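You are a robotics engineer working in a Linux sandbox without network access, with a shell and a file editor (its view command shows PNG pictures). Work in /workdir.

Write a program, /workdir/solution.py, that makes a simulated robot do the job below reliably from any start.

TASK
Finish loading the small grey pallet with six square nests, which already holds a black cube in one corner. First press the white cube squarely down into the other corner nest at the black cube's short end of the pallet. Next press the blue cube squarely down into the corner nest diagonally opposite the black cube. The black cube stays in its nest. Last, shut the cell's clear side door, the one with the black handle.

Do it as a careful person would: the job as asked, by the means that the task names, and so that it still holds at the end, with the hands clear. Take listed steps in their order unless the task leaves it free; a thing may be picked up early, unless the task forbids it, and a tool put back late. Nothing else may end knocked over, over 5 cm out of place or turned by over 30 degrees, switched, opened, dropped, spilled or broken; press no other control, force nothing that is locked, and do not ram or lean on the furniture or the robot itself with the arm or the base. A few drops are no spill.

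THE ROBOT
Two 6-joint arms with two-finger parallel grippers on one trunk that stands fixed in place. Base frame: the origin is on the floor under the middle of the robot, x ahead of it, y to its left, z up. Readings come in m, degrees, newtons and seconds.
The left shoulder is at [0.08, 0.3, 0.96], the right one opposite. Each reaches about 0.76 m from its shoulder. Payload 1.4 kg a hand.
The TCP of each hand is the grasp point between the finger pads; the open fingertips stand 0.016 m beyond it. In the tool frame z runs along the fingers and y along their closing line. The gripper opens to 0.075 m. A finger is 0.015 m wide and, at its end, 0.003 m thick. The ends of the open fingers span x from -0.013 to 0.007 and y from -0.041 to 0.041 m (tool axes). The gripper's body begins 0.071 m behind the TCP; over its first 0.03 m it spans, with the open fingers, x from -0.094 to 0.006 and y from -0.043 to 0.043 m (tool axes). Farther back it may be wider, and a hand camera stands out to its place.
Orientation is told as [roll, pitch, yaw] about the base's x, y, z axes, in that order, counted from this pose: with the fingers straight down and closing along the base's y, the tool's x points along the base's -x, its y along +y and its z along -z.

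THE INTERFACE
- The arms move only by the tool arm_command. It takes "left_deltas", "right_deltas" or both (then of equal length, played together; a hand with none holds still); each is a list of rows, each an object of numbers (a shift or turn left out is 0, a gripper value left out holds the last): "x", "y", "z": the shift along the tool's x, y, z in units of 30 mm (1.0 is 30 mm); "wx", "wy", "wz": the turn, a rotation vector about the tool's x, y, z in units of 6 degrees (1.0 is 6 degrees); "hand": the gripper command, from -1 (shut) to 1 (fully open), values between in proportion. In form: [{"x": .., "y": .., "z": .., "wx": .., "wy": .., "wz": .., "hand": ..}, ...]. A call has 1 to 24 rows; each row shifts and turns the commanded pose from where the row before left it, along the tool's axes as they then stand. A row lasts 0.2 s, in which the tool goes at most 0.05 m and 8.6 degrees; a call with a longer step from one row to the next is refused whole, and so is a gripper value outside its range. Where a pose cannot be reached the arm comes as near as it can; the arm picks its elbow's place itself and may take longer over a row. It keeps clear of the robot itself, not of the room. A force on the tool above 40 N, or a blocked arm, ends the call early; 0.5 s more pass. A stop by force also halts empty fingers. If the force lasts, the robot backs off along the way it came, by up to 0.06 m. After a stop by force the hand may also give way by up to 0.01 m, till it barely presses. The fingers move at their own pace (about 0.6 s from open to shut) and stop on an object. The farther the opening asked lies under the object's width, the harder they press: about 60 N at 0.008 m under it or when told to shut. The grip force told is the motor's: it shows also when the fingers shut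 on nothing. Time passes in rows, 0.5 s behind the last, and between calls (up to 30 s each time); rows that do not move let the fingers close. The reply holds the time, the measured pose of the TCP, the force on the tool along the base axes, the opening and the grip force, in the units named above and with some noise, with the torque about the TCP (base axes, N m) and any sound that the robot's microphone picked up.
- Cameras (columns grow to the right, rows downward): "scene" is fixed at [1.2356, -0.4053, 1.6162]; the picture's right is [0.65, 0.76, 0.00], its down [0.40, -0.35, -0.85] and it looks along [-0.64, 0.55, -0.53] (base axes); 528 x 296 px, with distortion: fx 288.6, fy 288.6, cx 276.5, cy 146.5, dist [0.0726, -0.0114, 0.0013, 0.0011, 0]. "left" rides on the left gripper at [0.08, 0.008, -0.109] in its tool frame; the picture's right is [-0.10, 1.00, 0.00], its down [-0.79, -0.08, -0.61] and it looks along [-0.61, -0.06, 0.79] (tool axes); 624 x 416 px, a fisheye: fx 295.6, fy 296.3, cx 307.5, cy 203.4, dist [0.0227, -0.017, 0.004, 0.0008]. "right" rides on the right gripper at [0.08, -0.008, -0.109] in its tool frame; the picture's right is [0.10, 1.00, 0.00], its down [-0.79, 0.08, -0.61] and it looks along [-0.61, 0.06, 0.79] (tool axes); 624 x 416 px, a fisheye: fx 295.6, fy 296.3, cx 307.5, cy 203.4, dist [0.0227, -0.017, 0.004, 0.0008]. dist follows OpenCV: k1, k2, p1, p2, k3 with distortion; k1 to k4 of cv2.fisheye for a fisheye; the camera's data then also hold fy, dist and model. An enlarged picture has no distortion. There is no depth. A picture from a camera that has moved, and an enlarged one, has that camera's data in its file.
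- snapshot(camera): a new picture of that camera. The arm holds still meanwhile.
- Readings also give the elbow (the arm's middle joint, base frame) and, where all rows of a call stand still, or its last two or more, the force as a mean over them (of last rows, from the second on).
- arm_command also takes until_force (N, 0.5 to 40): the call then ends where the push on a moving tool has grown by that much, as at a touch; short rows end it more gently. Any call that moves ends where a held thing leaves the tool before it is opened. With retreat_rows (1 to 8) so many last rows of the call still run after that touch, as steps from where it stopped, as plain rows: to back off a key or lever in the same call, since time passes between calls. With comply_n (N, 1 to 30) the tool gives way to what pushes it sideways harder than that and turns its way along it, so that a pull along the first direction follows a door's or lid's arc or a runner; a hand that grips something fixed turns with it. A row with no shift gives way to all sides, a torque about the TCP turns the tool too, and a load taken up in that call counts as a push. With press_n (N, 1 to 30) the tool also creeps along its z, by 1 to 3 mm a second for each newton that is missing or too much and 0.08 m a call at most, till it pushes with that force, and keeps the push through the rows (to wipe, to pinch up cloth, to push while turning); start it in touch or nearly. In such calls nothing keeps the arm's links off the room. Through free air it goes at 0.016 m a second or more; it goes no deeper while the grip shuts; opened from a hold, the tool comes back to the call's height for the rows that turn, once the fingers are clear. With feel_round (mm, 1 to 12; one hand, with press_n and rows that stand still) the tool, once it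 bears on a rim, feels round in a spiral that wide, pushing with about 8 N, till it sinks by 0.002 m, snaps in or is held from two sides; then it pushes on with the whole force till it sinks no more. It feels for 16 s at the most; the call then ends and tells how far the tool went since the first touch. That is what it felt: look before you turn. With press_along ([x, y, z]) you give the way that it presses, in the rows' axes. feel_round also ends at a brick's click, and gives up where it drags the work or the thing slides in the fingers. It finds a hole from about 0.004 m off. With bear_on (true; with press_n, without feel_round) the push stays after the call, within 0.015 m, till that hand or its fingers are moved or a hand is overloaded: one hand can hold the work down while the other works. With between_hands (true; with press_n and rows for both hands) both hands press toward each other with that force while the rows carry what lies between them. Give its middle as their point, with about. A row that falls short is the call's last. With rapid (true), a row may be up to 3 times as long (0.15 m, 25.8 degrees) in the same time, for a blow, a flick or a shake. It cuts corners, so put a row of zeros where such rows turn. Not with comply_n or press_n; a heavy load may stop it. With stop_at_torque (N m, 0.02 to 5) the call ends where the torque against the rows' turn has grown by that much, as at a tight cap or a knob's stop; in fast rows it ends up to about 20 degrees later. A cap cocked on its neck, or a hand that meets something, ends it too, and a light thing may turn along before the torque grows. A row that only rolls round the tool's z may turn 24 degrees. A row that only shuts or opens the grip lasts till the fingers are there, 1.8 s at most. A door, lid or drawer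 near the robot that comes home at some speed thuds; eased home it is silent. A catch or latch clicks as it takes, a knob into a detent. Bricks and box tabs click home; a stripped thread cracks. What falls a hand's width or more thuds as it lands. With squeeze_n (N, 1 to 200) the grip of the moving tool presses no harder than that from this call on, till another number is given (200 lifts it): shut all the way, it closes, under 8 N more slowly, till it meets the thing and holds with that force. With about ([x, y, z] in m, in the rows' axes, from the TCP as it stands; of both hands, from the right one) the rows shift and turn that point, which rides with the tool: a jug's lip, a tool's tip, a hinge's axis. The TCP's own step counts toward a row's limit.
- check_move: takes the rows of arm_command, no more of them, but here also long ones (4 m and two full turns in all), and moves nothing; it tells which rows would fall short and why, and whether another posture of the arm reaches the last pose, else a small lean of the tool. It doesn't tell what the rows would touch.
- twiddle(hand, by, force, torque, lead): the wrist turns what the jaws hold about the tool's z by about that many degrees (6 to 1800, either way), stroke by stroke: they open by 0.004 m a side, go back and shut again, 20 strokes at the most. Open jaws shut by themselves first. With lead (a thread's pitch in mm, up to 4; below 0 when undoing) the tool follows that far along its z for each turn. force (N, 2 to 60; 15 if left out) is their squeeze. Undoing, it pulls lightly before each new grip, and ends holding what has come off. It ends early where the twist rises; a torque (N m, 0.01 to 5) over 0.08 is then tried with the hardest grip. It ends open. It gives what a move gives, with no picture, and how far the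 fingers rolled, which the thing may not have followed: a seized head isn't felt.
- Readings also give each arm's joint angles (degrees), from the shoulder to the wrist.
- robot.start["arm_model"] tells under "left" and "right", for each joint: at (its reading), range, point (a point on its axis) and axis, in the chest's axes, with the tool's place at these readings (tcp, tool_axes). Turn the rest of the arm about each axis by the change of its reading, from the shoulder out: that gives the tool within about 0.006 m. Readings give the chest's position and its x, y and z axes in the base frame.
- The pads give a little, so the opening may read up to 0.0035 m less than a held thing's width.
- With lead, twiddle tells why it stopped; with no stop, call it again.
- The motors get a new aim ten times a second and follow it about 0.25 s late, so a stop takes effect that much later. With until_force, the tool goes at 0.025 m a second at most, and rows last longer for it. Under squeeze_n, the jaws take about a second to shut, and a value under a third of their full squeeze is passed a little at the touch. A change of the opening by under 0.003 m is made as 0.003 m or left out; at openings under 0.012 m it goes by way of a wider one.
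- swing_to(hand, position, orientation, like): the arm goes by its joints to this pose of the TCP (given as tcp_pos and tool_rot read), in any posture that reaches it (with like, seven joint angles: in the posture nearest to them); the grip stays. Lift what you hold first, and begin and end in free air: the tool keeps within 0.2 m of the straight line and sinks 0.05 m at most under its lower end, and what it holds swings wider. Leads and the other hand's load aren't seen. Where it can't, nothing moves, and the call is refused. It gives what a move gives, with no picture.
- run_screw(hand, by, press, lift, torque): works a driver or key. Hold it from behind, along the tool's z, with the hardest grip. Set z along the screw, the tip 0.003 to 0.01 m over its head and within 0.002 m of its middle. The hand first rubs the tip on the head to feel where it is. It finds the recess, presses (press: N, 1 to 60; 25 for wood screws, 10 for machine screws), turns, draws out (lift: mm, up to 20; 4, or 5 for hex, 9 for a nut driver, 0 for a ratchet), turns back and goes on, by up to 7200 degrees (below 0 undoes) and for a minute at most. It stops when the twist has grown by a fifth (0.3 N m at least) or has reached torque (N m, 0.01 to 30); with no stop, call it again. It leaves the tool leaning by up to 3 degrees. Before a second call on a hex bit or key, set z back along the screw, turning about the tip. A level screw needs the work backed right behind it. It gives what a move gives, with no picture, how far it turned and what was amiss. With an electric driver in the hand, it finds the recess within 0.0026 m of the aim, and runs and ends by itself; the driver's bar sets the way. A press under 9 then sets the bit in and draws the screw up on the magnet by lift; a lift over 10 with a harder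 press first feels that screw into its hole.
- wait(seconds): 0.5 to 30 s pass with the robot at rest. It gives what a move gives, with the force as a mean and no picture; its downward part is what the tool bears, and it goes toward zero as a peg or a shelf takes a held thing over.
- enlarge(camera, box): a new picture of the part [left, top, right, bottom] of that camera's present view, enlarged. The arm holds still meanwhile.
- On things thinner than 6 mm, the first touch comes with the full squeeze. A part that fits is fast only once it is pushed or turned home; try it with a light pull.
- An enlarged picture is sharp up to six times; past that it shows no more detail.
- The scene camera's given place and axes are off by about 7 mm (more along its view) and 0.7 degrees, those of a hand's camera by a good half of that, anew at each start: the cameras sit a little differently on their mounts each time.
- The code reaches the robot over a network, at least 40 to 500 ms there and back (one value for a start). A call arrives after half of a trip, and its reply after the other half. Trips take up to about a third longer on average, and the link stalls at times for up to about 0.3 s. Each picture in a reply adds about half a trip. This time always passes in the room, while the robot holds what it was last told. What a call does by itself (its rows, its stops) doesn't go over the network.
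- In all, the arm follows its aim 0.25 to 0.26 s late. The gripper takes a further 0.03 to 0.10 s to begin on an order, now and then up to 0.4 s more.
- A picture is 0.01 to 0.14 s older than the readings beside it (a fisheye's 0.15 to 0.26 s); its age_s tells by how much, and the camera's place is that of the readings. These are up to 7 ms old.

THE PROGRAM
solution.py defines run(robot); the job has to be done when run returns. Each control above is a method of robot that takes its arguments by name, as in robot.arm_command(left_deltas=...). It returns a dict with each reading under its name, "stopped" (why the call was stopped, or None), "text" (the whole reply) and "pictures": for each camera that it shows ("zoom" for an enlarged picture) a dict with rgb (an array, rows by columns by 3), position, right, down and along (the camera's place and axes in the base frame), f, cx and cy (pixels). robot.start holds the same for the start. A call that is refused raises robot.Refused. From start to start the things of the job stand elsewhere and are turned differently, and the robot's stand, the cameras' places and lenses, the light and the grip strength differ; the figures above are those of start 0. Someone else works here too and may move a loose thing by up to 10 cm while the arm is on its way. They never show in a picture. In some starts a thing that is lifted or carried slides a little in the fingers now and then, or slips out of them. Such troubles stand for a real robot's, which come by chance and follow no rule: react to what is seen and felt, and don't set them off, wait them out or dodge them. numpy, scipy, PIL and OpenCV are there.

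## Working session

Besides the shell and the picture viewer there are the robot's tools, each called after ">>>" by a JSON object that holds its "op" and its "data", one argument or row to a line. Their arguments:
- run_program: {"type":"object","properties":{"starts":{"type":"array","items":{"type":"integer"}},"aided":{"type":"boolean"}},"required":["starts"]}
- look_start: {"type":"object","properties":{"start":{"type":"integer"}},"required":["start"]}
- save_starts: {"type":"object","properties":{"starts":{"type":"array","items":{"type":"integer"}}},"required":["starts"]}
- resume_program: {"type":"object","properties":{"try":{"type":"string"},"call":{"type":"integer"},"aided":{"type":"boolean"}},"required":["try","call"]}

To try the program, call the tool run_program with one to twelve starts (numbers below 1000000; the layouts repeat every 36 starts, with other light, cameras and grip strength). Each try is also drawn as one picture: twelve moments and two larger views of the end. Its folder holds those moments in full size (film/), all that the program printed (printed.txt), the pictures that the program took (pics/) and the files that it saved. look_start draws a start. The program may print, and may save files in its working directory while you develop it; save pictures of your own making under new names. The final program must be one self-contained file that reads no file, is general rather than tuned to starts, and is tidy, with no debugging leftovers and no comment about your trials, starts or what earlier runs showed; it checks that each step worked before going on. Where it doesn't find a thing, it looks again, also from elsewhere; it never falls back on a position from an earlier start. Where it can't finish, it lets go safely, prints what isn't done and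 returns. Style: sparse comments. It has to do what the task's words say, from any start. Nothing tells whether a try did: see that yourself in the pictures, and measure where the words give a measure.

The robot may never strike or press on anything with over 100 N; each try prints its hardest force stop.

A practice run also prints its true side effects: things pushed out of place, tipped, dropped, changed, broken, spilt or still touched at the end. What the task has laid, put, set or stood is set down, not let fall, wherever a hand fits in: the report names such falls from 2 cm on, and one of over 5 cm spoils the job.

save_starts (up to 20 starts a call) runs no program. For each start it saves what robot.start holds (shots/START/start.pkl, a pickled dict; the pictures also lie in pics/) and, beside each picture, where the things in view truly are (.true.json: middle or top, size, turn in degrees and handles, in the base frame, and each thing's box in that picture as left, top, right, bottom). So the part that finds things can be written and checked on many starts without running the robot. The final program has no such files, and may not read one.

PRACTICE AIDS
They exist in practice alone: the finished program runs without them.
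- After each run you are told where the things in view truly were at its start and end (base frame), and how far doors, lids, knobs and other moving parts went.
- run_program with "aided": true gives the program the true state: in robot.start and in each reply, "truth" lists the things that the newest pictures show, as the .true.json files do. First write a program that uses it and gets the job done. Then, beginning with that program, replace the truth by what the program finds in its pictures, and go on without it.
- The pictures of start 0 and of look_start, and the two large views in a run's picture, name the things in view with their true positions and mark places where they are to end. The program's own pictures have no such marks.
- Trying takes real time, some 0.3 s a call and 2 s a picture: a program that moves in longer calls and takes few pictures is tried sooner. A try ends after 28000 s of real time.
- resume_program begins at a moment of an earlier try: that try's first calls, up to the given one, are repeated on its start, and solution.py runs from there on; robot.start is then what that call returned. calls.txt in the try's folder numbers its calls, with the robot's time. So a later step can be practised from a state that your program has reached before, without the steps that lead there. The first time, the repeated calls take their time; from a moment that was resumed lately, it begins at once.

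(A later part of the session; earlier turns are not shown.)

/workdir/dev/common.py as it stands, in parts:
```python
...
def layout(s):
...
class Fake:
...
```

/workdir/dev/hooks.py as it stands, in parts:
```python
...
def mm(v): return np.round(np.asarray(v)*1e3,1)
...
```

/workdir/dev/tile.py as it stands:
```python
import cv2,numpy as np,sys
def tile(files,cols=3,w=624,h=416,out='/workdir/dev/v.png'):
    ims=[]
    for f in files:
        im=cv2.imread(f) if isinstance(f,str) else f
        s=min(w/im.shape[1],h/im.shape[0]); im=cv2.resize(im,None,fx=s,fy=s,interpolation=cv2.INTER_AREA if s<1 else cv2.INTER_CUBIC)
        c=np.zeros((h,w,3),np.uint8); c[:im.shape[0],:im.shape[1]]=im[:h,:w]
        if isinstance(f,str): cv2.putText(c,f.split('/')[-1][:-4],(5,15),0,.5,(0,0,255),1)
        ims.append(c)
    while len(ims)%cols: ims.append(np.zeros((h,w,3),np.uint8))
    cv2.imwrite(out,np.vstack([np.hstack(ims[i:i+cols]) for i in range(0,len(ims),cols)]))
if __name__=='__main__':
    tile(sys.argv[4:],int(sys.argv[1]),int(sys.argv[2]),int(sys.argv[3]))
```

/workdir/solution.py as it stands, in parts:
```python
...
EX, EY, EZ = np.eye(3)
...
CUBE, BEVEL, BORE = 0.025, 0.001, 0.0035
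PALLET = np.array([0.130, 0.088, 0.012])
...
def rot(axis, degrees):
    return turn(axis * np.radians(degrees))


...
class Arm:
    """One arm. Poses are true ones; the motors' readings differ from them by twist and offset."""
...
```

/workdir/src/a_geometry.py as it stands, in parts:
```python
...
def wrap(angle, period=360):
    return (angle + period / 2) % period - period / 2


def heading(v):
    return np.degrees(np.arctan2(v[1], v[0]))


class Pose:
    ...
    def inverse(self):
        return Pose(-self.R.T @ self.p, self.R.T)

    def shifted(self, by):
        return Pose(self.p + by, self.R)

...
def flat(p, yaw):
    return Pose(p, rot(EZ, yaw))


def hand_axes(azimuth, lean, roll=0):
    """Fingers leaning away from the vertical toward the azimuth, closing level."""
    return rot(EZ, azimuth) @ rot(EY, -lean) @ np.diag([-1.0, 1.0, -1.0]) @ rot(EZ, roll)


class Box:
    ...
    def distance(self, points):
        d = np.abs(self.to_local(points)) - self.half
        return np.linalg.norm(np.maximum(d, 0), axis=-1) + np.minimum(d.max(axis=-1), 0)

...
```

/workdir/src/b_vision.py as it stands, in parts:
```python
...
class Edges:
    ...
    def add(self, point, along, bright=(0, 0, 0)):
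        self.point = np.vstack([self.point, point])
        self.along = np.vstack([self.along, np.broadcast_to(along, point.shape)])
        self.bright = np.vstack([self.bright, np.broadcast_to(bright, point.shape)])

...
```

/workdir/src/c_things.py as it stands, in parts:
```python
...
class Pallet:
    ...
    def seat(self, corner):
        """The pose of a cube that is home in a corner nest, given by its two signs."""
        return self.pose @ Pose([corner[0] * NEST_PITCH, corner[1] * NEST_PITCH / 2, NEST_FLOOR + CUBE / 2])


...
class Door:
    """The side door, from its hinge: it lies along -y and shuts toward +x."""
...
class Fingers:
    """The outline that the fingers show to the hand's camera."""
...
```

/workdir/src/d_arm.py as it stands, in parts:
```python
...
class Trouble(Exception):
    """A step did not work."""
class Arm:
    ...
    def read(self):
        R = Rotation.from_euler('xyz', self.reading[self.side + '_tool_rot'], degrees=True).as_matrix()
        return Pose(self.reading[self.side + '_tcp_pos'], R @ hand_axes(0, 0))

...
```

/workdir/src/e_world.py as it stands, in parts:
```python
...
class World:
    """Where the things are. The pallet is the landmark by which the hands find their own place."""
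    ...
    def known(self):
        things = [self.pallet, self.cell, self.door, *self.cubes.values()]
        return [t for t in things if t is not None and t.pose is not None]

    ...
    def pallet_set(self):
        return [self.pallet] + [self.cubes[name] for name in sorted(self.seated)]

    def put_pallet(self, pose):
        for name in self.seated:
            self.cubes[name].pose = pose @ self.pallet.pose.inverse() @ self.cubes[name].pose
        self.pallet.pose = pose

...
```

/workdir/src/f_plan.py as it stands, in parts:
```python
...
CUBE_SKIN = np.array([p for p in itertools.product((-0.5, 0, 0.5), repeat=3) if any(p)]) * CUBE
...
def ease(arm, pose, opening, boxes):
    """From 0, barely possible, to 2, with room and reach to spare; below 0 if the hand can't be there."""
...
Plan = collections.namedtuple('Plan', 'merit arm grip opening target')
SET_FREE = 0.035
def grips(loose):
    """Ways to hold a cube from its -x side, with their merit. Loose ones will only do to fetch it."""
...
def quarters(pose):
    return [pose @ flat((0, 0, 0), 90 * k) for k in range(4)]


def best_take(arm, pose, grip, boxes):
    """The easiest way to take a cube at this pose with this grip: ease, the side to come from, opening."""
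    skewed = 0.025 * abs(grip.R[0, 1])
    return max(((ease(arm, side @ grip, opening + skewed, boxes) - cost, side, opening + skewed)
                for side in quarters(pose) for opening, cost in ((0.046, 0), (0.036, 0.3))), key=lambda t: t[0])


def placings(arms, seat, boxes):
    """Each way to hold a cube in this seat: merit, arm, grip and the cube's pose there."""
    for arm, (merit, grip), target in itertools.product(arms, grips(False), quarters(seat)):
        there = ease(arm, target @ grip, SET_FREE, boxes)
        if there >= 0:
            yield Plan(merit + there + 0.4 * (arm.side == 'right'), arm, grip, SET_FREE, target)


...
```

```bash
cd /workdir && cat src/e_world.py src/f_plan.py
```

```text
# ---------------------------------------------------------------- keeping track of the things

LEVEL, UPRIGHT = np.array([1.0, 1.0, 0.0]), EZ


class World:
    """Where the things are. The pallet is the landmark by which the hands find their own place."""

    def __init__(self, robot):
        self.robot = robot
        self.pallet, self.cell, self.door = Pallet(), Cell(), None
        self.cubes = {name: Cube(name) for name in ('white', 'blue', 'black')}
        self.corners, self.seated, self.pallet_home = {}, set(), None

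    def known(self):
        things = [self.pallet, self.cell, self.door, *self.cubes.values()]
        return [t for t in things if t is not None and t.pose is not None]

    def boxes(self, without=()):
        return [box for thing in self.known() if thing not in without for box in thing.boxes()]

    def seat(self, cube):
        return self.pallet.seat(self.corners[cube.name])

    def pallet_set(self):
        return [self.pallet] + [self.cubes[name] for name in sorted(self.seated)]

    def put_pallet(self, pose):
        for name in self.seated:
            self.cubes[name].pose = pose @ self.pallet.pose.inverse() @ self.cubes[name].pose
        self.pallet.pose = pose

    def search_pallet(self, view, middle, radius, height_doubt=0.0):
        """The pallet's pose, up to half a turn, or None."""
        trial, found = Pallet(), []
        grain = np.clip(1 / view.scale(middle), 0.0015, 0.0025)
        for pose in search_plane(view, Pallet.rims(6), middle, radius, np.arange(0, 180, 4.0), grain, 8):
            trial.pose = pose
            freedom = Freedom(trial, (0.005, 0.005, height_doubt), 3 * UPRIGHT)
            found.append((fit(view, [trial], [freedom], 0.004 * view.scale(pose.p))[0], trial.pose))
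        share, pose = max(found, key=lambda f: f[0])
        note('search pallet', np.round([f[0] for f in found], 2), mm(pose.p), pose.yaw)  #dev
        return flat((*pose.p[:2], TABLE), pose.yaw) if share > 0.6 else None

    def spot_pallet(self):
        """Looks for the pallet with the scene camera."""
        view = View(self.robot.snapshot(camera='scene')['pictures']['scene'])
        middle, tried = np.array([0.62, -0.05, TABLE]), []
        for guess in search_plane(view, Pallet.rims(6), middle, 0.42, np.arange(0, 180, 4.0), 0.0025, 20):
            if len(tried) < 5 and all(np.linalg.norm(guess.p - p) > 0.06 for p in tried):
                tried.append(guess.p)
                pose = self.search_pallet(View(enlarge(self.robot, 'scene', view, guess.p, 0.13)), guess.p, 0.15, 0.004)
                if pose is not None:
                    return pose
        return None

    def lock(self, arm, view):
        """Learns from the pallet in this view where the hand truly is. None if the pallet isn't in view."""
        things, others = self.pallet_set(), self.known()
        if len(seen_edges(view, self.pallet, others).point) < Pallet.enough:
            return None
        start, (shift, spin), scale = view.pose, arm.spread(), view.scale(self.pallet.pose.p)
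        freedom = Freedom(view, shift, spin, arm.pose.p)
        steps = np.arange(-2, 3) if spin > 2 else np.arange(-1, 2)
        span = 3 * shift * scale + 2.5 * np.radians(spin) * view.data['f']
        snap_to(view, things, freedom, span, max(1, round(0.0012 * scale)), 0.75 * spin * steps,
                1 + 4 * shift * steps, others)
        share = fit(view, things, [freedom], max(3.0, 0.003 * scale), others)[0]
        true = view.pose @ arm.eye.inverse()
        distance, angle = true.apart(arm.pose)
        note('  lock %.2f' % share, 'd', mm(true.p - arm.pose.p), deg(true.R @ arm.pose.R.T), 'spread', mm(shift), round(spin, 1))  #dev
        if share < 0.55 or distance > 0.004 + 3 * shift or angle > 1 + 3 * spin:
            view.pose = start
            return False
        arm.learn(true)
        return True

    def look(self, arm):
        """A view from the hand, and whether it is tied to the pallet. Follows the pallet if that was moved."""
        view = arm.view_of(arm.picture())
        if arm.load:
            arm.load.follow(arm)
        locked = self.lock(arm, view)
        if locked is False and arm.learnt_at is not None:
            pose = self.search_pallet(view, self.pallet.pose.p, 0.22, 0.002)
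            if pose is not None:
                pose = flat(pose.p, self.pallet.pose.yaw + wrap(pose.yaw - self.pallet.pose.yaw, 180))
                self.put_pallet(pose)
                self.pallet_home = pose
                locked = self.lock(arm, view)
        if arm.load:
            arm.load.follow(arm)
        return view, locked

    def find_black(self, view):
        """Finds the black cube's corner, and from it the corners of the other two."""
        found = []
        for corner in itertools.product((1, -1), repeat=2):
            cube = Cube('black', self.pallet.seat(corner))
            share = fit(view, [cube], [Freedom(cube, 0.001 * LEVEL, 2 * UPRIGHT)], 2, [self.pallet])[0]
            found.append((share * cube.has_colour(view), corner, cube))
        share, (end, side), cube = max(found, key=lambda f: f[0])
        note('black', np.round([f[0] for f in found], 2))  #dev
        if share > 0.45:
            self.cubes['black'].pose = cube.pose
            self.corners = {'black': (end, side), 'white': (end, -side), 'blue': (-end, -side)}
            self.seated.add('black')

    def find_cell(self, view):
        found, trial, yaws = [], Cell(), np.arange(-60, 61, 2.0) + wrap(self.pallet.pose.yaw + 45, 90) - 45
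        for pose in search_plane(view, Cell.outline(), self.pallet.pose.p, 0.42, yaws, 0.003, 5):
            trial.pose = pose
            freedom = Freedom(trial, 0.004 * LEVEL, 1.5 * UPRIGHT)
            found.append((fit(view, [trial], [freedom], 5, self.pallet_set())[0], trial.pose))
        share, pose = max(found, key=lambda f: f[0])
        note('cell', np.round([f[0] for f in found], 2), mm(pose.p), pose.yaw)  #dev
        if share > 0.62:
            self.cell.pose = pose

    def find_door(self, view):
        """Finds the door by its handle."""
        scores = []
        for angle in np.arange(-2, 45, 0.2):
            edges = seen_edges(view, Door(self.cell, angle))
            if len(edges.point) >= Door.enough:
                scores.append((agreement(view, *edges.in_picture(view), 2), angle))
        if not scores:
            return False
        door = Door(self.cell, max(scores)[1])
        share = fit(view, [door], [Freedom(door, 0.003, 2 * UPRIGHT)], 5)[0]
        handle = view.colour(door.pose(door.BAR + np.linspace(-0.05, 0.05, 9)[:, None] * EZ))
        note('door', np.round(max(scores), 2), share, door.angle, handle, view.level)  #dev
        if share < 0.55 or handle is None or handle.mean() > 0.55 * view.level:
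            return False
        self.door = door
        return True

    def fit_cube(self, view, cube, shift, spin, span=0.0):
        """Refines a cube's pose; keeps the old one if the cube isn't there."""
        start, scale, others = cube.pose, view.scale(cube.pose.p), self.known()
        freedom = Freedom(cube, shift, spin)
        if span:
            snap_to(view, [cube], freedom, span * scale, max(1, round(0.0006 * scale)),
                    scales=1 + np.arange(-1, 2) * 4 * span, others=others)
        share = fit(view, [cube], [freedom], max(3.0, 0.002 * scale), others)[0]
        note('  fit', cube.name, '%.2f' % share, cube.has_colour(view), mm(cube.pose.p - start.p), deg(cube.pose.R @ start.R.T))  #dev
        if share < 0.5 or not cube.has_colour(view):
            cube.pose = start
            return 0.0
        return share

    def search_cube(self, view, cube, middle, radius):
        """Finds a cube anywhere on the bench or the pallet."""
        start, found = cube.pose, []
        middle = np.array([*middle[:2], TABLE + CUBE / 2])
        for pose in search_plane(view, cube.top(), middle, radius, np.arange(0, 90, 10.0), 0.0012, 8):
            cube.pose = pose
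            on_pallet = self.pallet.boxes()[0].distance(pose.p) < 0.035
            tilt = 8 if on_pallet else 0.5
            found.append((self.fit_cube(view, cube, (0.006, 0.006, 0.006 if on_pallet else 0.002), (tilt, tilt, 8)),
                          cube.pose))
        share, pose = max(found, key=lambda f: f[0])
        cube.pose = pose if share > 0.55 else start
        return share > 0.55

    def measure(self, arm, cube, closely=True):
        """Updates a standing cube from the hand's view; away from the pallet, the cube tells the hand's height."""
        view, locked = self.look(arm)
        shift = arm.spread()[0]
        on_pallet = self.pallet.boxes()[0].distance(cube.pose.p) < CUBE * 0.7
        doubt = (0.004, 0.004, 0.001 if locked else shift), (5 if on_pallet else 0.5,) * 2 + (5,)
        if not self.fit_cube(view, cube, *doubt, span=0.005 + 2 * shift):
            self.seated.discard(cube.name)
            if not self.search_cube(view, cube, cube.pose.p, 0.14):
                cube.pose = None
                raise Trouble('the %s cube is not where it was' % cube.name)
            on_pallet = self.pallet.boxes()[0].distance(cube.pose.p) < CUBE * 0.7
        if closely:
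            self.fit_cube(arm.close_up(view, cube.pose.p, 0.03), cube, *doubt)
        if not on_pallet:
            rest = flat((*cube.pose.p[:2], TABLE + CUBE / 2), cube.pose.yaw)
            if not locked:
                arm.learn(arm.pose.shifted(rest.p - cube.pose.p))
            cube.pose = rest

    def measure_load(self, arm, closely=False):
        """Updates how the held cube sits in the fingers; tells whether the view is tied to the pallet."""
        view, locked = self.look(arm)
        cube = arm.load.cube
        if closely:
            view = arm.close_up(view, cube.pose.p, 0.035)
        best, pose, side = self.fit_cube(view, cube, 0.001, 2), cube.pose, arm.pose.R[:, 1]
        if best < 0.62:
            for tip in (0, -10, 10, -20, 20, -30, 30):
                cube.pose = Pose(pose.p, rot(side, tip) @ pose.R)
                share = self.fit_cube(view, cube, 0.004, 5, span=0.008)
                if share > best + 0.05:
                    best, arm.load.grip = share, cube.pose.inverse() @ arm.pose
        else:
            arm.load.grip = pose.inverse() @ arm.pose
        arm.load.follow(arm)
        if not best:
            raise Trouble('the %s cube is not seen in the fingers' % cube.name)
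        return locked


class Load:
    """A cube in a hand: grip is the hand's pose as seen from the cube."""

    def __init__(self, cube, arm):
        self.cube, self.origin, self.grip = cube, cube.pose, cube.pose.inverse() @ arm.pose

    def follow(self, arm):
        self.cube.pose = arm.pose @ self.grip.inverse()


# ---------------------------------------------------------------- planning

@functools.lru_cache(maxsize=None)
def hand_spheres(opening):
    """Spheres (x, y, z, radius) that fill the hand, in the tool's axes."""
    spheres = []
    for z in (0.0155, 0.011, 0.006, 0, -0.006, -0.012, -0.02, -0.028, -0.037, -0.046, -0.055, -0.064):
        back, thickness = (np.interp(-z, -Fingers.sections[:, 0], Fingers.sections[:, i]) for i in (1, 2))
        across = np.linspace(back, Fingers.face, 3 + int(-back / 0.012))
        spheres += [(x, side * (opening / 2 + y), z, max(0.0, -0.06 * z))
                    for x in across for y in (0, thickness) for side in (1, -1)]
    spheres += [(x, y, z, 0.018) for x in (-0.08, -0.056, -0.032, -0.008)
                for y in (-0.04, -0.013, 0.013, 0.04) for z in (-0.076, -0.094)]
    spheres += [(-0.044, 0, z, 0.045) for z in (-0.125, -0.15, -0.175)]
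    spheres += [(x, 0, -0.112, 0.008) for x in (0.005, 0.02, 0.035, 0.05, 0.065)]
    return np.array(spheres)


CUBE_SKIN = np.array([p for p in itertools.product((-0.5, 0, 0.5), repeat=3) if any(p)]) * CUBE


def clearances(arm, q, opening, boxes, grip=None):
    """The distance from the arm, with the cube that it holds by this grip, to each box."""
    hand, spheres = arm.true(q), hand_spheres(round(opening, 3))
    elbow, wrist, neck = arm.links(q + arm.error[:6])[1:] + arm.error[6:]
    points = [hand(spheres[:, :3]), [hand(arm.mount.p)], np.linspace(elbow, wrist, 6), np.linspace(wrist, neck, 3)]
    radii = [spheres[:, 3], [0.0135], np.full(6, 0.05), np.full(3, 0.055)]
    if grip is not None:
        points.append((hand @ grip.inverse())(CUBE_SKIN))
        radii.append(np.zeros(len(CUBE_SKIN)))
    points, radii = np.vstack(points), np.concatenate(radii)
    return np.array([(box.distance(points) - radii).min() for box in boxes])


def ease(arm, pose, opening, boxes):
    """From 0, barely possible, to 2, with room and reach to spare; below 0 if the hand can't be there."""
    q, above = arm.joints(pose), arm.joints(pose.shifted(0.012 * EZ))
    if q is None or above is None:
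        return -9.0
    room = (clearances(arm, q, opening, boxes).min() - 0.0015) / 0.005
    reach = (arm.spare_reach(above) - 0.002) / 0.012
    return min(room, reach, 1) + (min(room, 1) + min(reach, 1)) / 2 if min(room, reach) >= 0 else -9.0


def route(arm, goal, opening, boxes, margin=0.009):
    """Poses that lead to the goal clear of the boxes, keeping a held cube as low as may be."""
    start, grip = arm.pose, arm.load.grip if arm.load else None
    at_start = clearances(arm, arm.q, opening, boxes, grip)
    at_goal = clearances(arm, arm.needs(goal), opening, boxes, grip)

    def slack(poses):
        stops, worst = [arm.q] + [arm.joints(p) for p in poses], 1.0
        if any(q is None for q in stops):
            return -1.0
        for a, b in zip(stops, stops[1:]):
            distance, angle = arm.true(a).apart(arm.true(b))
            for q in np.linspace(a, b, 2 + int(distance / 0.008 + angle / 4))[1:]:
                gone, left = (0.15 * np.linalg.norm((arm.true(q).p - end.p)[:2]) for end in (start, goal))
                need = np.minimum(margin, np.minimum(at_start + gone, at_goal + left) - 0.001)
                worst = min(worst, (clearances(arm, q, opening, boxes, grip) - need).min())
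                if worst < -0.004:
                    return worst
        return worst

    ways = itertools.product((0.048, 0.057, 0.072, 0.11, 0.17), (0, 0.03, 0.06, 0.11), (0, 0.03, 0.06, 0.11))
    best = -0.004, None
    for height, first, last in sorted(ways, key=lambda w: w[0] * (8 if grip else 1) + w[1] + w[2]):
        rise, fall = (max(0.0, TABLE + height - end.p[2]) for end in (start, goal))
        poses = [arm.raised(start, rise)] * (rise > 0.002) + [arm.raised(start, rise, first)] * (first > 0)
        poses += [arm.raised(goal, fall, last)] * (last > 0) + [arm.raised(goal, fall)] * (fall > 0.002) + [goal]
        best = max(best, (slack(poses), poses), key=lambda b: b[0])
        if best[0] >= 0:
            break
    note('route', mm(best[0]), (height, first, last))  #dev
    if best[1] is None:
        raise Trouble('there is no free way for the %s arm' % arm.side)
    return best[1]


Plan = collections.namedtuple('Plan', 'merit arm grip opening target')
SET_FREE = 0.035


def grips(loose):
    """Ways to hold a cube from its -x side, with their merit. Loose ones will only do to fetch it."""
    for lean, ahead, skew in itertools.product((24, 30, 36, 41, 45, 48, 51, 53, 55, 57, 59, 62),
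                                               (0.004, 0.009, 0.014) + (0.018,) * loose,
                                               (0, -12, 12, -24, 24) if loose else (0,)):
        if ahead > 0.010 + 0.009 * np.sin(np.radians(lean)) ** 2 + 0.003 * loose:
            continue
        merit = -((lean - 41) / 22) ** 2 - 50 * ahead - abs(skew) / 15
        yield merit, Pose(rot(EZ, skew) @ [-ahead, 0, 0.0135], hand_axes(skew, lean))


def quarters(pose):
    return [pose @ flat((0, 0, 0), 90 * k) for k in range(4)]


def best_take(arm, pose, grip, boxes):
    """The easiest way to take a cube at this pose with this grip: ease, the side to come from, opening."""
    skewed = 0.025 * abs(grip.R[0, 1])
    return max(((ease(arm, side @ grip, opening + skewed, boxes) - cost, side, opening + skewed)
                for side in quarters(pose) for opening, cost in ((0.046, 0), (0.036, 0.3))), key=lambda t: t[0])


def placings(arms, seat, boxes):
    """Each way to hold a cube in this seat: merit, arm, grip and the cube's pose there."""
    for arm, (merit, grip), target in itertools.product(arms, grips(False), quarters(seat)):
        there = ease(arm, target @ grip, SET_FREE, boxes)
        if there >= 0:
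            yield Plan(merit + there + 0.4 * (arm.side == 'right'), arm, grip, SET_FREE, target)


def plan_move(pose, options, boxes):
    """The best of these placings whose grip can also be taken on a cube at this pose."""
    plans = []
    for option in options:
        taking, side, opening = best_take(option.arm, pose, option.grip, boxes)
        if taking > -1:
            grip = pose.inverse() @ side @ option.grip
            plans.append(Plan(option.merit + taking, option.arm, grip, opening, option.target @ option.grip @ grip.inverse()))
    return max(plans, key=lambda p: p.merit, default=None)
```

```bash
cd /workdir && cat dev/common.py dev/hooks.py dev/build.py dev/t14.py dev/x0.py dev/x3.py dev/n.sh; python3 dev/t14.py
```

```text
import sys,json,glob,pickle,time,os
sys.path.insert(0,'/workdir/dev')
from tile import tile
for _f in sorted(glob.glob('/workdir/src/[a-w]_*.py')): exec(compile(open(_f).read(),_f,'exec'))
np.set_printoptions(precision=4,suppress=True,linewidth=200)
def loadpic(path):
    path=path[:-4] if path.endswith('.png') else path
    c={k:(np.array(v) if isinstance(v,list) else v) for k,v in json.load(open(path+'.json')).items()}; c['rgb']=cv2.imread(path+'.png')[:,:,::-1].copy(); return c
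def layout(s):
    s%=36; th={}
    for c in ('scene','right','left'):
        for t in json.load(open(f'/workdir/shots/{s}/pics/000_{c}.true.json'))['things']:
            th.setdefault((t['name'],tuple(t.get('centre',t.get('top')))),t)
    T=list(th.values())
    door=[t for t in T if 'door' in t['name']][0]; pal=[t for t in T if t['name']=='cube pallet'][0]
    cubes=sorted([t for t in T if t['name']=='cube' and t['centre'][2]<.894],key=lambda t:-t['centre'][1])
    L=dict(pal=flat(pal['centre'][:2]+[.88],pal['yaw']),white=flat(cubes[0]['centre'][:2]+[.8925],cubes[0]['yaw']),blue=flat(cubes[1]['centre'][:2]+[.8925],cubes[1]['yaw']),cell=flat(door['pivot'],-45)@Pose([0,-.77,0]))
    return L
def draw(view,things,S=1,others=(),crop=None):
    im=np.clip(view.rgb[:,:,::-1]*(200/view.level),0,255).astype(np.uint8)
    im[view.hidden>0]=im[view.hidden>0]*.7+np.array([60,0,60])
    im=cv2.resize(im,None,fx=S,fy=S,interpolation=cv2.INTER_CUBIC); allp=[]
    for t in things:
        e=seen_edges(view,t,list(things)+list(others))
        if not len(e.point): continue
        uv,n,sg=e.in_picture(view); sc=view.scale(things[0].pose.p); close=np.clip(0.0003*sc,.8,2)
        off,st=find_edges(view,uv,n,sg,2*close,np.clip(.0012*sc,1.5,6)); allp.append(uv)
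        for u,o,s in zip(uv,off,st):
            cv2.circle(im,tuple(np.round(((u+.5)*S-.5)*16).astype(int)),20,(0,200,0) if s>0 and abs(o)<close else (0,0,255),-1,cv2.LINE_AA,4)
    if crop is not None and allp:
        a=np.vstack(allp); lo=np.maximum((a.min(0)-crop)*S,0).astype(int); hi=((a.max(0)+crop)*S).astype(int); im=im[lo[1]:hi[1],lo[0]:hi[0]]
    return im
exec(open('/workdir/dev/hooks.py').read())
class Fake:
    Refused=Exception
    def __init__(s,start): s.start=pickle.load(open(f'/workdir/shots/{start%36}/start.pkl','rb'))
def armview(run,n,side='right',width=.075):
    """picture n of a run, with calibrated camera; returns view (as read), arm, read pose"""
    s=int(run.split('start')[1]); A=Arm(Fake(s),side); A.calibrate(loadpic(f'/workdir/runs/{run}/pics/000_{side}'))
    pic=loadpic(glob.glob(f'/workdir/runs/{run}/pics/{n:03d}_*.png')[0]); read=View(pic).pose@A.mount.inverse(); A.reading=dict(A.reading); A.reading[side+'_gripper_width']=width
    return A.placed_view(pic,read@A.eye),A,read
import pickle,traceback,time
np.set_printoptions(precision=4,suppress=True,linewidth=200)
LOG=[]; NOTES=[]; STATE={}
def note(*a):
    NOTES.append(' '.join(str(np.round(x,4)) if isinstance(x,(float,np.floating)) else str(x) for x in a))
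def mm(v): return np.round(np.asarray(v)*1e3,1)
def deg(R): return np.round(np.degrees(rotvec(R)),1)
class Proxy:
    def __init__(s,r): s._r=r; s.start=r.start; s.Refused=r.Refused; s.n=0; s.truth=r.start.get('truth')
    def __getattr__(s,k):
        f=getattr(s._r,k)
        def g(**kw):
            s.n+=1; r=f(**kw); STATE['n']=s.n
            if r.get('truth'): s.truth=r['truth']
            if k in('snapshot','enlarge'): note('  [%d]'%s.n,k,kw['camera'])
            if r.get('stopped') or 'sound' in r.get('text','').lower() or 'heard' in r.get('text','').lower(): note('  [%d] !!'%s.n,r.get('stopped'),[l for l in r['text'].split('\n') if not any(w in l for w in ('tcp_pos','tool_rot','_wrist','gripper_w','finger_f','joint ang','elbow','chest','time_s'))])
            return r
        return g
def logged(run):
    def inner(robot):
        try: run(Proxy(robot))
        except Exception: note(traceback.format_exc()); print(traceback.format_exc()[-600:])
        open('notes.txt','w').write('\n'.join(NOTES)+'\n')
        pickle.dump(globals().get('LOCKS'),open('locks.pkl','wb'))
        pickle.dump([(s,a,q,{k:v for k,v in r.items() if k not in('pictures','truth')},o) for s,a,q,r,o in LOG],open('log.pkl','wb'))
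    return inner
import sys,glob,re
final='final' in sys.argv
extra=[a for a in sys.argv[1:] if a.endswith('.py')]
files=sorted(glob.glob('/workdir/src/[a-w]_*.py' if extra else '/workdir/src/*.py'))
s=''.join(open(f).read() for f in files)
if final: s=''.join(l for l in s.splitlines(True) if not l.rstrip().endswith('#dev'))
else: s+='\n\n'+open('/workdir/dev/hooks.py').read()+''.join('\n\n'+open(f).read() for f in extra)+'\n\nrun=logged(run)\n'
open('/workdir/solution.py','w').write(s); compile(s,'solution.py','exec'); print(len(s.splitlines()),'lines')
exec(open('/workdir/dev/common.py').read())
def world(s,dx=0):
    L=layout(s); r=Fake(s); W=World(r); W.pallet.pose=L['pal']; W.cell.pose=L['cell']; W.door=Door(W.cell,12); W.corners={'black':(-1,1),'white':(-1,-1),'blue':(1,-1)}
    W.cubes['black'].pose=W.pallet.seat((-1,1)); W.cubes['white'].pose=L['white']; W.cubes['blue'].pose=L['blue']; W.seated={'black'}; arms=[Arm(r,'right'),Arm(r,'left')]
    for A in arms: A.error[6]=dx
    return W,arms
def desc(p,C):
    if p is None: return 'none'.ljust(26)
    H=C.pose@p.grip; return '%s m%4.1f l%2.0f a%2.0f az%4.0f o%2.0f'%(p.arm.side[0],p.merit,np.degrees(np.arccos(-H.R[2,2])),np.hypot(*p.grip.p[:2])*1e3,heading(H.R[:,1])-90,p.opening*1e3)
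if __name__=='__main__':
  t=time.time()
  for s in range(36):
    W,arms=world(s); out='%2d'%s
    for n in ('white','blue'):
        C=W.cubes[n]; bx=W.boxes([C]); opts=list(placings(arms,W.seat(C),bx)); p=plan_move(C.pose,opts,bx); out+=' | %3d '%len(opts)+desc(p,C); C.pose=W.seat(C)
    print(out)
  print((time.time()-t)/36)
LOCKS=[]
def true_things(robot):
    T=robot.start['truth']; pal=[t for t in T if t['name']=='cube pallet'][0]
    cubes=sorted([t for t in T if t['name']=='cube' and t['centre'][2]<.894],key=lambda t:-t['centre'][1])
    P=Pallet(flat(pal['centre'][:2]+[.88],pal['yaw'])); door=[t for t in T if 'door' in t['name']][0]
    return P,Cube('black',P.seat((-1,1))),Cube('white',flat(cubes[0]['centre'][:2]+[.8925],cubes[0]['yaw'])),Cube('blue',flat(cubes[-1]['centre'][:2]+[.8925],cubes[-1]['yaw'])),flat(door['pivot'],-45)
def show(A,tag):
    T=A.pose; z=T.R[:,2]
    note('%-8s'%tag,'tcp',mm(T.p),'az %.1f lean %.1f roll %.1f'%(heading(T.R[:,1])-90,np.degrees(np.arccos(-z[2])),np.degrees(np.arcsin(T.R[2,1]))),'F',A.force,'aim',mm(A.aim.p-A.read.p),'w',mm(A.width),A.reading[A.side+'_finger_force'])
def lock(A,P,K,others,span=.02,shift=.006,spin=3):
    v=A.snapshot(); F=Freedom(v,shift,spin,A.pose.p); sc=v.scale(P.pose.p); old=A.pose
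    a=snap_to(v,[P,K],F,span*sc,max(2,round(.0012*sc)),(-6,-3,0,3,6) if spin>1 else (0,),(.9,.95,1,1.05,1.1) if spin>1 else (1,),others=others); sh=fit(v,[P,K],[F],.003*sc,others)
    if sh[0]>.5: A.learn(v.pose@A.eye.inverse())
    note('   lock %.2f'%a,np.round(sh,2),'d',mm(A.pose.p-old.p),deg(A.pose.R@old.R.T),); LOCKS.append((A.side,A.angles(A.read),A.pose.p,A.pose.R,sh[0]))
    assert sh[0]>.5
    return v
def settle(A,T,tol=(.0007,.0007,.0015),n=4,pace=.01):
    for i in range(n):
        A.go(T,pace); e=A.pose.p-T.p
        note('   settle',mm(e),deg(A.pose.R@T.R.T))
        if np.all(np.abs(e)<tol): break
def fitcube(v,C,others,shift,spin,span=.006):
    old=C.pose; F=Freedom(C,shift,spin); sc=v.scale(C.pose.p)
    a=snap_to(v,[C],F,span*sc,max(1,round(.0006*sc)),others=others); sh=fit(v,[C],[F],.0015*sc,others)
    note('   cube %.2f %.2f'%(a,sh[0]),mm(C.pose.p-old.p),deg(C.pose.R@old.R.T)); return sh[0]
def lookout(A,P,K,others):
    A.calibrate(A.robot.start['pictures'][A.side])
    A.go([Pose([A.pose.p[0],-.3,1.02],hand_axes(0,20))])
    d=P.pose.p-A.base; az=heading(d)
    A.go([Pose(A.base+rot(EZ,az)@[min(np.hypot(*d[:2])-.13,.48),0,.09],hand_axes(az+8,32))]); show(A,'look')
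    return lock(A,P,K,others,.08,.01,4)
def run(robot):
    P,K,W,B,cell=true_things(robot); A=Arm(robot,'right'); oth=[W,B]
    v=lookout(A,P,K,oth); fitcube(v,W,[P,K],[.003,.003,0],[0,0,3]); fitcube(v,B,[P,K],[.003,.003,0],[0,0,3])
    for C,corner,lean,nat,mis in ((W,(-1,-1),42,35,0),(B,(1,-1),52,10,-25)):
        def grasp():
            az=nat+wrap(C.pose.yaw-nat,90)+mis; ahead=rot(EZ,az)@EX
            return Pose(C.pose.p+.013*EZ-.004*ahead,hand_axes(az,lean)),ahead,az
        G,ahead,az=grasp()
        A.go([G.shifted(.055*EZ-.03*ahead)],opening=.05); show(A,'pre'); v=lock(A,P,K,oth); fitcube(v,C,[P,K],[.003,.003,0],[0,0,3])
        G,ahead,az=grasp(); A.land(G.shifted(.016*EZ)); v=lock(A,P,K,oth,.008,.003,1); fitcube(v,C,[P,K],[.003,.003,0],[0,0,3]); note('E',mm(A.pose.p-G.p))
        for i in range(2):
            G,ahead,az=grasp(); A.land(G); v=lock(A,P,K,oth,.008,.002,1); fitcube(v,C,[P,K],[.003,.003,0],[0,0,3]); note('E',mm(A.pose.p-G.p),deg(A.pose.R@G.R.T))
        A.grip(0); show(A,'shut'); v=lock(A,P,K,oth,.008,.002,1)
        if mis:
            best=[]
            p0=C.pose
            for y in range(-30,11,5):
                C.pose=p0.turned(rot(EZ,y),p0.p); best.append((fitcube(v,C,[P,K],[.003,.003,.001],[1,1,3]),C.pose)); NOTES.pop()
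            C.pose=max(best,key=lambda b:b[0])[1]; note('turned',deg(C.pose.R@p0.R.T),max(b[0] for b in best))
        fitcube(v,C,[P,K],[.003,.003,.001],[2,2,3])
        held=A.pose.inverse()@C.pose; note('held',mm(held.p))
        A.go([A.pose.shifted(.025*EZ)],.01); A.go([A.pose.shifted(.005*EZ-(.07 if C is W else .02)*unit([1,1,0]))]); show(A,'lift')
        S=P.seat(corner); S=flat(S.p,S.yaw+90*round((C.pose.yaw-az+45-S.yaw-(15 if mis else 0))/90))
        def measure(zoom=False,tag='err'):
            nonlocal held
            C.pose=A.pose@held; v=lock(A,P,K,oth,.012,.003,1); C.pose=A.pose@held
            if zoom: v=A.close_up(v,C.pose.p,.04)
            fitcube(v,C,[P,K],.001,2); held=A.pose.inverse()@C.pose; e=S.inverse()@C.pose; note(tag,mm(e.p),deg(e.R),'held',mm(held.p),'F',A.force,'w',mm(A.width)); return e.p
        A.go([S.shifted(.028*EZ)@held.inverse()]); measure(True)
        for i in range(8):
            A.land(S.shifted(.0115*EZ)@held.inverse()); e=measure(i==0)
            if i>=3 and np.abs(e[:2]).max()<.0008:
                A.sink(e[2]-.002); e=measure(tag='sunk')
                if e[2]<.005: break
        A.sink(e[2]+.001); measure(tag='floor')
        q0=A.angles(A.read)
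        for f in (4,8):
            A.bear(-f*EZ); measure(tag='press'); note((A.angles(A.read)-q0).round(2))
        A.bear(0*EZ); measure(tag='relax')
        A.grip(.04); A.go([A.pose.shifted(.04*EZ-.02*ahead)],.01); show(A,'up'); v=lock(A,P,K,oth,.012,.003,1); fitcube(v,C,[P,K],.001,2); note('err',mm(S.inverse()(C.pose.p)),deg(S.R.T@C.pose.R))
        A.go([A.pose.shifted(.04*EZ-.04*ahead)])
grep -v -E "\] (snapshot|enlarge)" /workdir/runs/$1/notes.txt | sed -E 's/ +/ /g; s/\[ /[/g' | cut -c1-${W:-170}
 0 |  40 r m 3.3 l48 a 4 az  42 o46 |  19 r m 3.3 l51 a 4 az -18 o46
 1 |  48 r m 3.3 l57 a 4 az  -8 o46 |  17 none                      
 2 |  60 r m 3.3 l51 a 4 az  13 o46 |  48 r m 3.3 l53 a 4 az -10 o46
 3 |  42 r m 3.3 l51 a 4 az -12 o46 |  21 r m 3.3 l55 a 4 az -17 o46
 4 |  41 r m 3.3 l51 a 4 az  23 o46 |  21 r m 3.3 l51 a 4 az   6 o46
 5 |  60 r m 3.3 l51 a 4 az  69 o46 |  26 r m 3.3 l51 a 4 az  -5 o46
 6 |  73 r m 3.3 l51 a 4 az  62 o46 |  35 r m 3.3 l51 a 4 az  22 o46
 7 |  64 r m 3.3 l51 a 4 az  32 o46 |  34 r m 2.9 l55 a 9 az -10 o46
 8 |  44 none                       |  20 r m 2.8 l57 a 9 az  13 o46
 9 |  23 r m 3.2 l57 a 4 az  -2 o46 |  10 none                      
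10 |  73 r m 3.3 l51 a 4 az  44 o46 |  35 r m 2.2 l57 a14 az -33 o46
11 |  41 r m 3.3 l53 a 4 az  84 o46 |  21 r m 1.7 l57 a14 az -35 o46
12 |  41 r m 3.3 l51 a 4 az  54 o46 |  21 r m 2.8 l55 a 9 az  25 o46
13 |  73 r m 3.3 l51 a 4 az  43 o46 |  35 r m 3.3 l51 a 4 az   8 o46
14 |  50 r m 3.3 l51 a 4 az  20 o46 |  21 none                      
15 |  73 r m 3.3 l51 a 4 az   3 o46 |  37 r m 3.3 l51 a 4 az -25 o46
16 |  57 l m 0.7 l55 a14 az  -8 o36 |  43 r m 3.3 l53 a 4 az   9 o46
17 |  54 r m 3.3 l51 a 4 az  27 o46 |  35 r m 2.5 l57 a 4 az -50 o46
18 |  41 r m 3.3 l51 a 4 az  40 o46 |  21 r m 3.3 l51 a 4 az  -6 o46
19 |  27 r m 3.3 l53 a 4 az  27 o46 |  11 none                      
20 |  73 r m 3.3 l51 a 4 az  34 o46 |  36 r m 3.3 l51 a 4 az  15 o46
21 |  70 r m 3.3 l51 a 4 az   5 o46 |  34 r m 3.3 l51 a 4 az  24 o46
22 |  43 r m 3.3 l51 a 4 az  52 o46 |  15 r m 1.2 l57 a14 az -18 o46
23 |  55 r m 3.3 l51 a 4 az  52 o46 |  38 r m 3.3 l57 a 4 az  36 o46
24 |  46 r m 3.3 l51 a 4 az  12 o46 |  20 r m 3.2 l55 a 4 az -12 o46
25 |  16 r m 3.3 l53 a 4 az  42 o46 |   0 none                      
26 |  17 r m 2.9 l55 a 9 az  62 o46 |   0 none                      
27 |  21 r m 3.3 l51 a 4 az   3 o46 |   8 r m 2.8 l59 a 9 az  27 o46
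28 |  73 none                       |  38 r m 3.3 l51 a 4 az -30 o46
29 |  60 r m 3.3 l51 a 4 az  60 o46 |  26 none                      
30 |  54 r m 3.3 l55 a 4 az  10 o46 |  33 r m 3.3 l51 a 4 az -23 o46
31 |  45 r m 3.3 l51 a 4 az  47 o46 |  18 r m 3.0 l57 a 9 az  40 o46
32 |  59 r m 3.3 l51 a 4 az  11 o46 |  29 r m 3.3 l55 a 4 az  38 o46
33 |  41 r m 3.3 l51 a 4 az   9 o46 |  19 r m 2.3 l57 a 9 az -22 o46
34 |  56 r m 2.8 l55 a14 az  31 o46 |  40 r m 3.1 l55 a 4 az  13 o46
35 |  71 r m 3.0 l57 a 9 az   3 o46 |  34 r m 3.3 l51 a 4 az  18 o46
0.24157804912990993
```

View /workdir/start0/pics/000_scene.png

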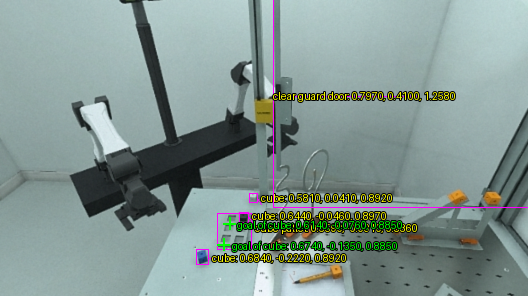

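```bash
cd /workdir && python3 - <<'E'
import re
def sub(f,a,b,n=1):
    s=open(f).read(); assert s.count(a)>=1,(f,a); open(f,'w').write(s.replace(a,b) if n==0 else s.replace(a,b,n))
sub('src/f_plan.py','''        if ahead > 0.010 + 0.009 * np.sin(np.radians(lean)) ** 2 + 0.003 * loose:
            continue
        merit = -((lean - 41) / 22) ** 2 - 50 * ahead - abs(skew) / 15
        yield merit, Pose(rot(EZ, skew) @ [-ahead, 0, 0.0135], hand_axes(skew, lean))
''','''        sine, cosine = np.sin(np.radians(lean)), np.cos(np.radians(lean))
        if ahead < 0.0155 * sine + 0.002 + 0.004 * loose:
            merit = -((lean - 41) / 22) ** 2 - 50 * ahead - abs(skew) / 15
            height = 0.0155 * cosine + Fingers.face * sine - 0.002
            yield merit, Pose(rot(EZ, skew) @ [-ahead, 0, height], hand_axes(skew, lean))
''')
s=open('src/f_plan.py').read()
s=s[:s.index('def placings')]+'''def placings(arms, seat, boxes):
    """The ways to hold a cube in this seat, best first."""
    plans = []
    for arm, (merit, grip), target in itertools.product(arms, grips(False), quarters(seat)):
        there = ease(arm, target @ grip, SET_FREE, boxes)
        if there >= 0:
            plans.append(Plan(merit + there + 0.4 * (arm.side == 'right'), arm, grip, SET_FREE, target))
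    return sorted(plans, key=lambda p: -p.merit)


def plan_move(pose, options, boxes):
    """The best of these placings whose grip can also be taken on a cube at this pose, or None."""
    plans = []
    for option in options:
        taking, side, opening = best_take(option.arm, pose, option.grip, boxes)
        if taking > -1:
            grip = pose.inverse() @ side @ option.grip
            target = option.target @ option.grip @ grip.inverse()
            plans.append(Plan(option.merit + taking, option.arm, grip, opening, target))
    return max(plans, key=lambda p: p.merit, default=None)


def takings(arms, pose, boxes, loose):
    """The ways to get hold of a cube at this pose, best first."""
    plans = []
    for arm, (merit, grip) in itertools.product(arms, grips(loose)):
        taking, side, opening = best_take(arm, pose, grip, boxes)
        if taking > -1:
            plans.append(Plan(merit + taking, arm, pose.inverse() @ side @ grip, opening, pose))
    return sorted(plans, key=lambda p: -p.merit)


def free_spots(world, cube):
    """Places on the bench where the cube can stand well apart from all else, nearest first."""
    boxes = [box for thing in world.known() if thing not in (cube, world.cell) for box in thing.boxes()]
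    spots = [world.cell.pose([x, y, CUBE / 2]) for x in np.arange(0.02, 0.45, 0.025) for y in np.arange(-0.23, -0.06, 0.025)]
    spots = [p for p in spots if min(box.distance(p) for box in boxes) > 0.04]
    return sorted(spots, key=lambda p: np.linalg.norm(p - cube.pose.p))


def plan_fetch(world, arms, cube, options):
    """A move of the cube to a place from which one of these placings can be made, or None."""
    boxes, plans = world.boxes([cube]), []
    takes = takings(arms, cube.pose, boxes, True)[:4]
    for spot, turned in itertools.product(free_spots(world, cube)[:60:2], (0, -15, 15, -30, 30, -45, 45)):
        target, way = flat(spot, cube.pose.yaw + turned), np.linalg.norm(spot - cube.pose.p)
        take = next((t for t in takes if ease(t.arm, target @ t.grip, t.opening, boxes) > 0.3), None)
        onward = take and plan_move(target, options[:3], boxes)
        if onward:
            plans.append((take.merit + onward.merit - 3 * way - abs(turned) / 150, take._replace(target=target)))
    return max(plans, key=lambda p: p[0], default=(0, None))[1]


def plan_draw(world, arm, cube):
    """A small move of the pallet, by a cube that sits in it, that brings this cube's nest into reach."""
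    now, home, plans = world.pallet.pose, world.pallet_home, []
    loose = [b for c in world.known() if c in world.cubes.values() and c.name not in world.seated for b in c.boxes()]
    handles = [(c, take) for c in world.pallet_set()[1:] for take in takings([arm], c.pose, world.boxes([c]), False)[:2]]
    for way, turned, veer in itertools.product((0.014, 0.022, 0.030), (0, -7, 7, -14, 14), (0, -35, 35)):
        pose = flat(home.p + way * rot(EZ, heading(arm.base - home.p) + veer)[:, 0], home.yaw + turned)
        rim = pose(CUBE_SKIN / CUBE * (PALLET + 0.012)) + 0.02 * EZ
        if np.linalg.norm(pose(Pallet.nests) - home(Pallet.nests), axis=1).max() > 0.037:
            continue
        world.put_pallet(pose)
        outline = world.pallet.boxes()[0]
        if all(outline.distance(b.to_local.inverse().p) > 0.026 for b in loose):
            placing = placings([arm], world.seat(cube), world.boxes([cube, world.pallet]))[:1]
            for option, (handle, take) in itertools.product(placing, handles):
                there = ease(arm, handle.pose @ take.grip, SET_FREE, world.boxes([handle, world.pallet]))
                merit = option.merit + 0.3 * (take.merit + there) - 8 * way - abs(turned) / 70
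                plans += [(merit, handle, take._replace(target=handle.pose))] * (there >= 0)
        world.put_pallet(now)
    return max(plans, key=lambda p: p[0], default=(0, None, None))[1:]


def plan_push(world, arm):
    """The hand's pose, as seen from the door, in which shut fingers can push it all the way."""
    fixed, plans = world.boxes([world.door]), []
    for y, z, azimuth, lean in itertools.product((-0.70, -0.66, -0.62), (0.11, 0.15, 0.19), (0, 15, 30), (65, 75, 85)):
        axes = hand_axes(azimuth, lean)
        push = Pose(np.array([-0.007, y, z]) - 0.016 * axes[:, 2], axes)
        doors = [Door(world.cell, angle) for angle in np.linspace(max(world.door.angle, 0) + 3, -2.5, 5)]
        worst = min(ease(arm, door.pose @ push.shifted(0.01 * way * EX), 0, fixed + door.boxes()[1:])
                    for door in doors for way in (-2, 0))
        plans.append((worst - azimuth / 100 - 3 * y - abs(lean - 80) / 100, worst, push))
    _, worst, push = max(plans, key=lambda p: p[0])
    if worst < 0:
        raise Trouble('the door is out of reach')
    return push
'''
s=s.replace("        rim = pose(CUBE_SKIN / CUBE * (PALLET + 0.012)) + 0.02 * EZ\n","")
open('src/f_plan.py','w').write(s)
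E
cat > dev/t14.py <<'E'
exec(open('/workdir/dev/common.py').read())
def world(s,dx=0):
    L=layout(s); r=Fake(s); W=World(r); W.pallet.pose=W.pallet_home=L['pal']; W.cell.pose=L['cell']; W.door=Door(W.cell,12); W.corners={'black':(-1,1),'white':(-1,-1),'blue':(1,-1)}
    W.cubes['black'].pose=W.pallet.seat((-1,1)); W.cubes['white'].pose=L['white']; W.cubes['blue'].pose=L['blue']; W.seated={'black'}; arms=[Arm(r,'right'),Arm(r,'left')]
    for A in arms: A.error[6]=dx
    return W,arms
def desc(p,C):
    if p is None: return 'none'.ljust(26)
    H=C.pose@p.grip; return '%s m%4.1f l%2.0f a%2.0f az%4.0f k%3.0f o%2.0f'%(p.arm.side[0],p.merit,np.degrees(np.arccos(-H.R[2,2])),np.hypot(*p.grip.p[:2])*1e3,heading(H.R[:,1])-90,wrap(heading(p.grip.R[:,1]),90),p.opening*1e3)
if __name__=='__main__':
  t=time.time()
  for s in ([int(a) for a in sys.argv[2:]] or range(36)):
    W,arms=world(s,float(sys.argv[1])); out='%2d'%s
    for n in ('white','blue'):
        C=W.cubes[n]; opts=placings(arms[:1],W.seat(C),W.boxes([C,W.pallet])); out+=' | %4.1f '%(opts[0].merit if opts else -9)
        if not opts or opts[0].merit<.6:
            h,p=plan_draw(W,arms[0],C); out+='DRAW '
            if p: 
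                out+='%s %s %s %.0f '%(h.name,desc(p,h),mm(p.target.p-h.pose.p)[:2],wrap(p.target.yaw-h.pose.yaw)); W.put_pallet(p.target@h.pose.inverse()@W.pallet.pose); opts=placings(arms[:1],W.seat(C),W.boxes([C,W.pallet])); out+='-> %.1f '%opts[0].merit
        p=plan_move(C.pose,opts,W.boxes([C])); out+=desc(p,C)
        if p is None or p.merit<1:
            p=plan_fetch(W,arms,C,opts); out+=' FETCH '+desc(p,C)
            if p: out+=' %s %.0f '%(mm(p.target.p-C.pose.p)[:2],wrap(p.target.yaw-C.pose.yaw)); C.pose=p.target; out+=desc(plan_move(C.pose,opts,W.boxes([C])),C)
        C.pose=W.seat(C); W.seated.add(n)
    try: P=plan_push(W,arms[1]); out+=' | %s %.0f %.0f'%(np.round(P([0,0,.016])[1:],2),heading(P.R[:,1])-90,np.degrees(np.arccos(-P.R[2,2])))
    except Trouble: out+=' | NODOOR'
    print(out)
  print((time.time()-t)/36)
E
python3 dev/t14.py 0
```

```text
 0 |  2.2 r m 4.1 l48 a 4 az  42 k  0 o46 |  2.0 r m 4.0 l51 a 4 az -18 k  0 o46 | [-0.7   0.11] 0 75
 1 |  2.2 r m 3.7 l57 a 4 az  -8 k  0 o46 |  1.2 none                       FETCH r m-0.7 l55 a14 az -24 k 24 o56 [-41.5 -19. ] -15 r m 3.2 l57 a14 az  27 k -0 o46 | [-0.7   0.11] 0 85
 2 |  2.2 r m 4.2 l41 a 4 az  13 k  0 o46 |  2.2 r m 3.9 l53 a 4 az -10 k  0 o46 | [-0.7   0.11] 0 75
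 3 |  2.2 r m 4.2 l41 a 4 az -12 k  0 o46 |  2.1 r m 3.8 l53 a 4 az -17 k -0 o46 | [-0.7   0.11] 0 75
 4 |  2.2 r m 4.2 l41 a 4 az  23 k  0 o46 |  2.1 r m 4.1 l48 a 4 az   6 k -0 o46 | [-0.7   0.11] 0 75
 5 |  2.2 r m 4.2 l41 a 4 az  69 k  0 o46 |  2.2 r m 4.1 l45 a 4 az  -5 k  0 o46 | [-0.7   0.11] 0 75
 6 |  2.2 r m 4.2 l41 a 4 az  62 k  0 o46 |  2.2 r m 4.0 l51 a 4 az  22 k  0 o46 | [-0.7   0.11] 0 75
 7 |  2.2 r m 4.2 l41 a 4 az  32 k -0 o46 |  2.2 r m 3.5 l55 a 9 az -10 k -0 o46 | [-0.7   0.11] 0 75
 8 |  2.2 none                       FETCH r m-2.2 l57 a18 az  38 k-24 o56 [-86.9 -68.5] 0 r m 4.2 l41 a 4 az  62 k -0 o46 |  2.0 r m 3.3 l57 a 9 az  13 k -0 o46 | [-0.7   0.11] 0 75
 9 |  2.2 r m 3.6 l57 a 4 az  -2 k  0 o46 |  1.4 none                       FETCH r m-0.9 l55 a14 az  -9 k 24 o56 [-37.5  -0. ] -30 r m 3.4 l57 a 9 az  27 k  0 o46 | [-0.7   0.11] 0 75
10 |  2.2 r m 4.1 l48 a 4 az  44 k  0 o46 |  2.2 r m 2.2 l57 a 4 az -33 k  0 o46 | [-0.7   0.11] 0 75
11 |  2.2 r m 3.9 l53 a 4 az  84 k -0 o46 |  2.1 r m 1.9 l57 a14 az -35 k  0 o46 | [-0.7   0.11] 0 75
12 |  2.2 r m 4.2 l41 a 4 az  54 k -0 o46 |  2.1 r m 3.4 l55 a 9 az  25 k  0 o46 | [-0.7   0.11] 0 75
13 |  2.2 r m 4.2 l41 a 4 az  43 k  0 o46 |  2.2 r m 4.0 l51 a 4 az   8 k  0 o46 | [-0.7   0.11] 0 75
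14 |  2.2 r m 4.2 l41 a 4 az  20 k -0 o46 |  2.1 none                       FETCH r m 0.1 l59 a 9 az  36 k-12 o51 [-69.5 -15.3] 0 r m 4.1 l48 a 4 az  48 k -0 o46 | [-0.7   0.11] 0 75
15 |  2.2 r m 4.2 l41 a 4 az   3 k  0 o46 |  2.2 r m 4.2 l45 a 4 az -25 k  0 o46 | [-0.7   0.11] 0 75
16 |  2.2 none                       FETCH l m 0.1 l48 a 4 az  58 k-24 o56 [-73.3 -80.5] 0 r m 4.2 l45 a 4 az  82 k -0 o46 |  2.1 r m 3.9 l53 a 4 az   9 k  0 o46 | [-0.66  0.11] 15 75
17 |  2.2 r m 4.2 l41 a 4 az  27 k -0 o46 |  2.0 r m 2.8 l55 a14 az -50 k  0 o46 | [-0.7   0.11] 0 75
18 |  2.2 r m 4.2 l41 a 4 az  40 k -0 o46 |  2.1 r m 4.1 l48 a 4 az  -6 k  0 o46 | [-0.7   0.11] 0 75
19 |  2.2 r m 3.9 l53 a 4 az  27 k -0 o46 |  1.6 none                       FETCH r m-1.0 l55 a14 az -10 k 24 o56 [-75.9 -27. ] 0 r m 3.6 l57 a 4 az  56 k -0 o46 | [-0.7   0.11] 0 75
20 |  2.2 r m 4.2 l41 a 4 az  34 k  0 o46 |  2.2 r m 4.1 l48 a 4 az  15 k -0 o46 | [-0.7   0.11] 0 75
21 |  2.2 r m 4.2 l41 a 4 az   5 k  0 o46 |  2.2 r m 4.1 l45 a 4 az  24 k  0 o46 | [-0.7   0.11] 0 75
22 |  2.2 r m 4.2 l45 a 4 az  52 k -0 o46 |  1.8 r m 1.5 l57 a14 az -18 k  0 o46 | [-0.7   0.11] 0 75
23 |  2.2 r m 4.2 l41 a 4 az  52 k  0 o46 |  2.2 r m 3.5 l55 a 9 az  36 k -0 o46 | [-0.7   0.11] 0 75
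24 |  2.2 r m 4.1 l45 a 4 az  12 k  0 o46 |  2.0 r m 3.8 l55 a 4 az -12 k -0 o46 | [-0.7   0.11] 0 75Traceback (most recent call last):
  File "/workdir/dev/t14.py", line 17, in <module>
    h,p=plan_draw(W,arms[0],C); out+='DRAW '
        ~~~~~~~~~^^^^^^^^^^^^^
  File "/workdir/src/f_plan.py", line 178, in plan_draw
    plans += [(merit, handle, take._replace(target=handle.pose))] * (there >= 0)
             ~~~~~~~~~~~~~~~~~~~~~~~~~~~~~~~~~~~~~~~~~~~~~~~~~~~~~^~~~~~~~~~~~~~
TypeError: can't multiply sequence by non-int of type 'numpy.bool'
```

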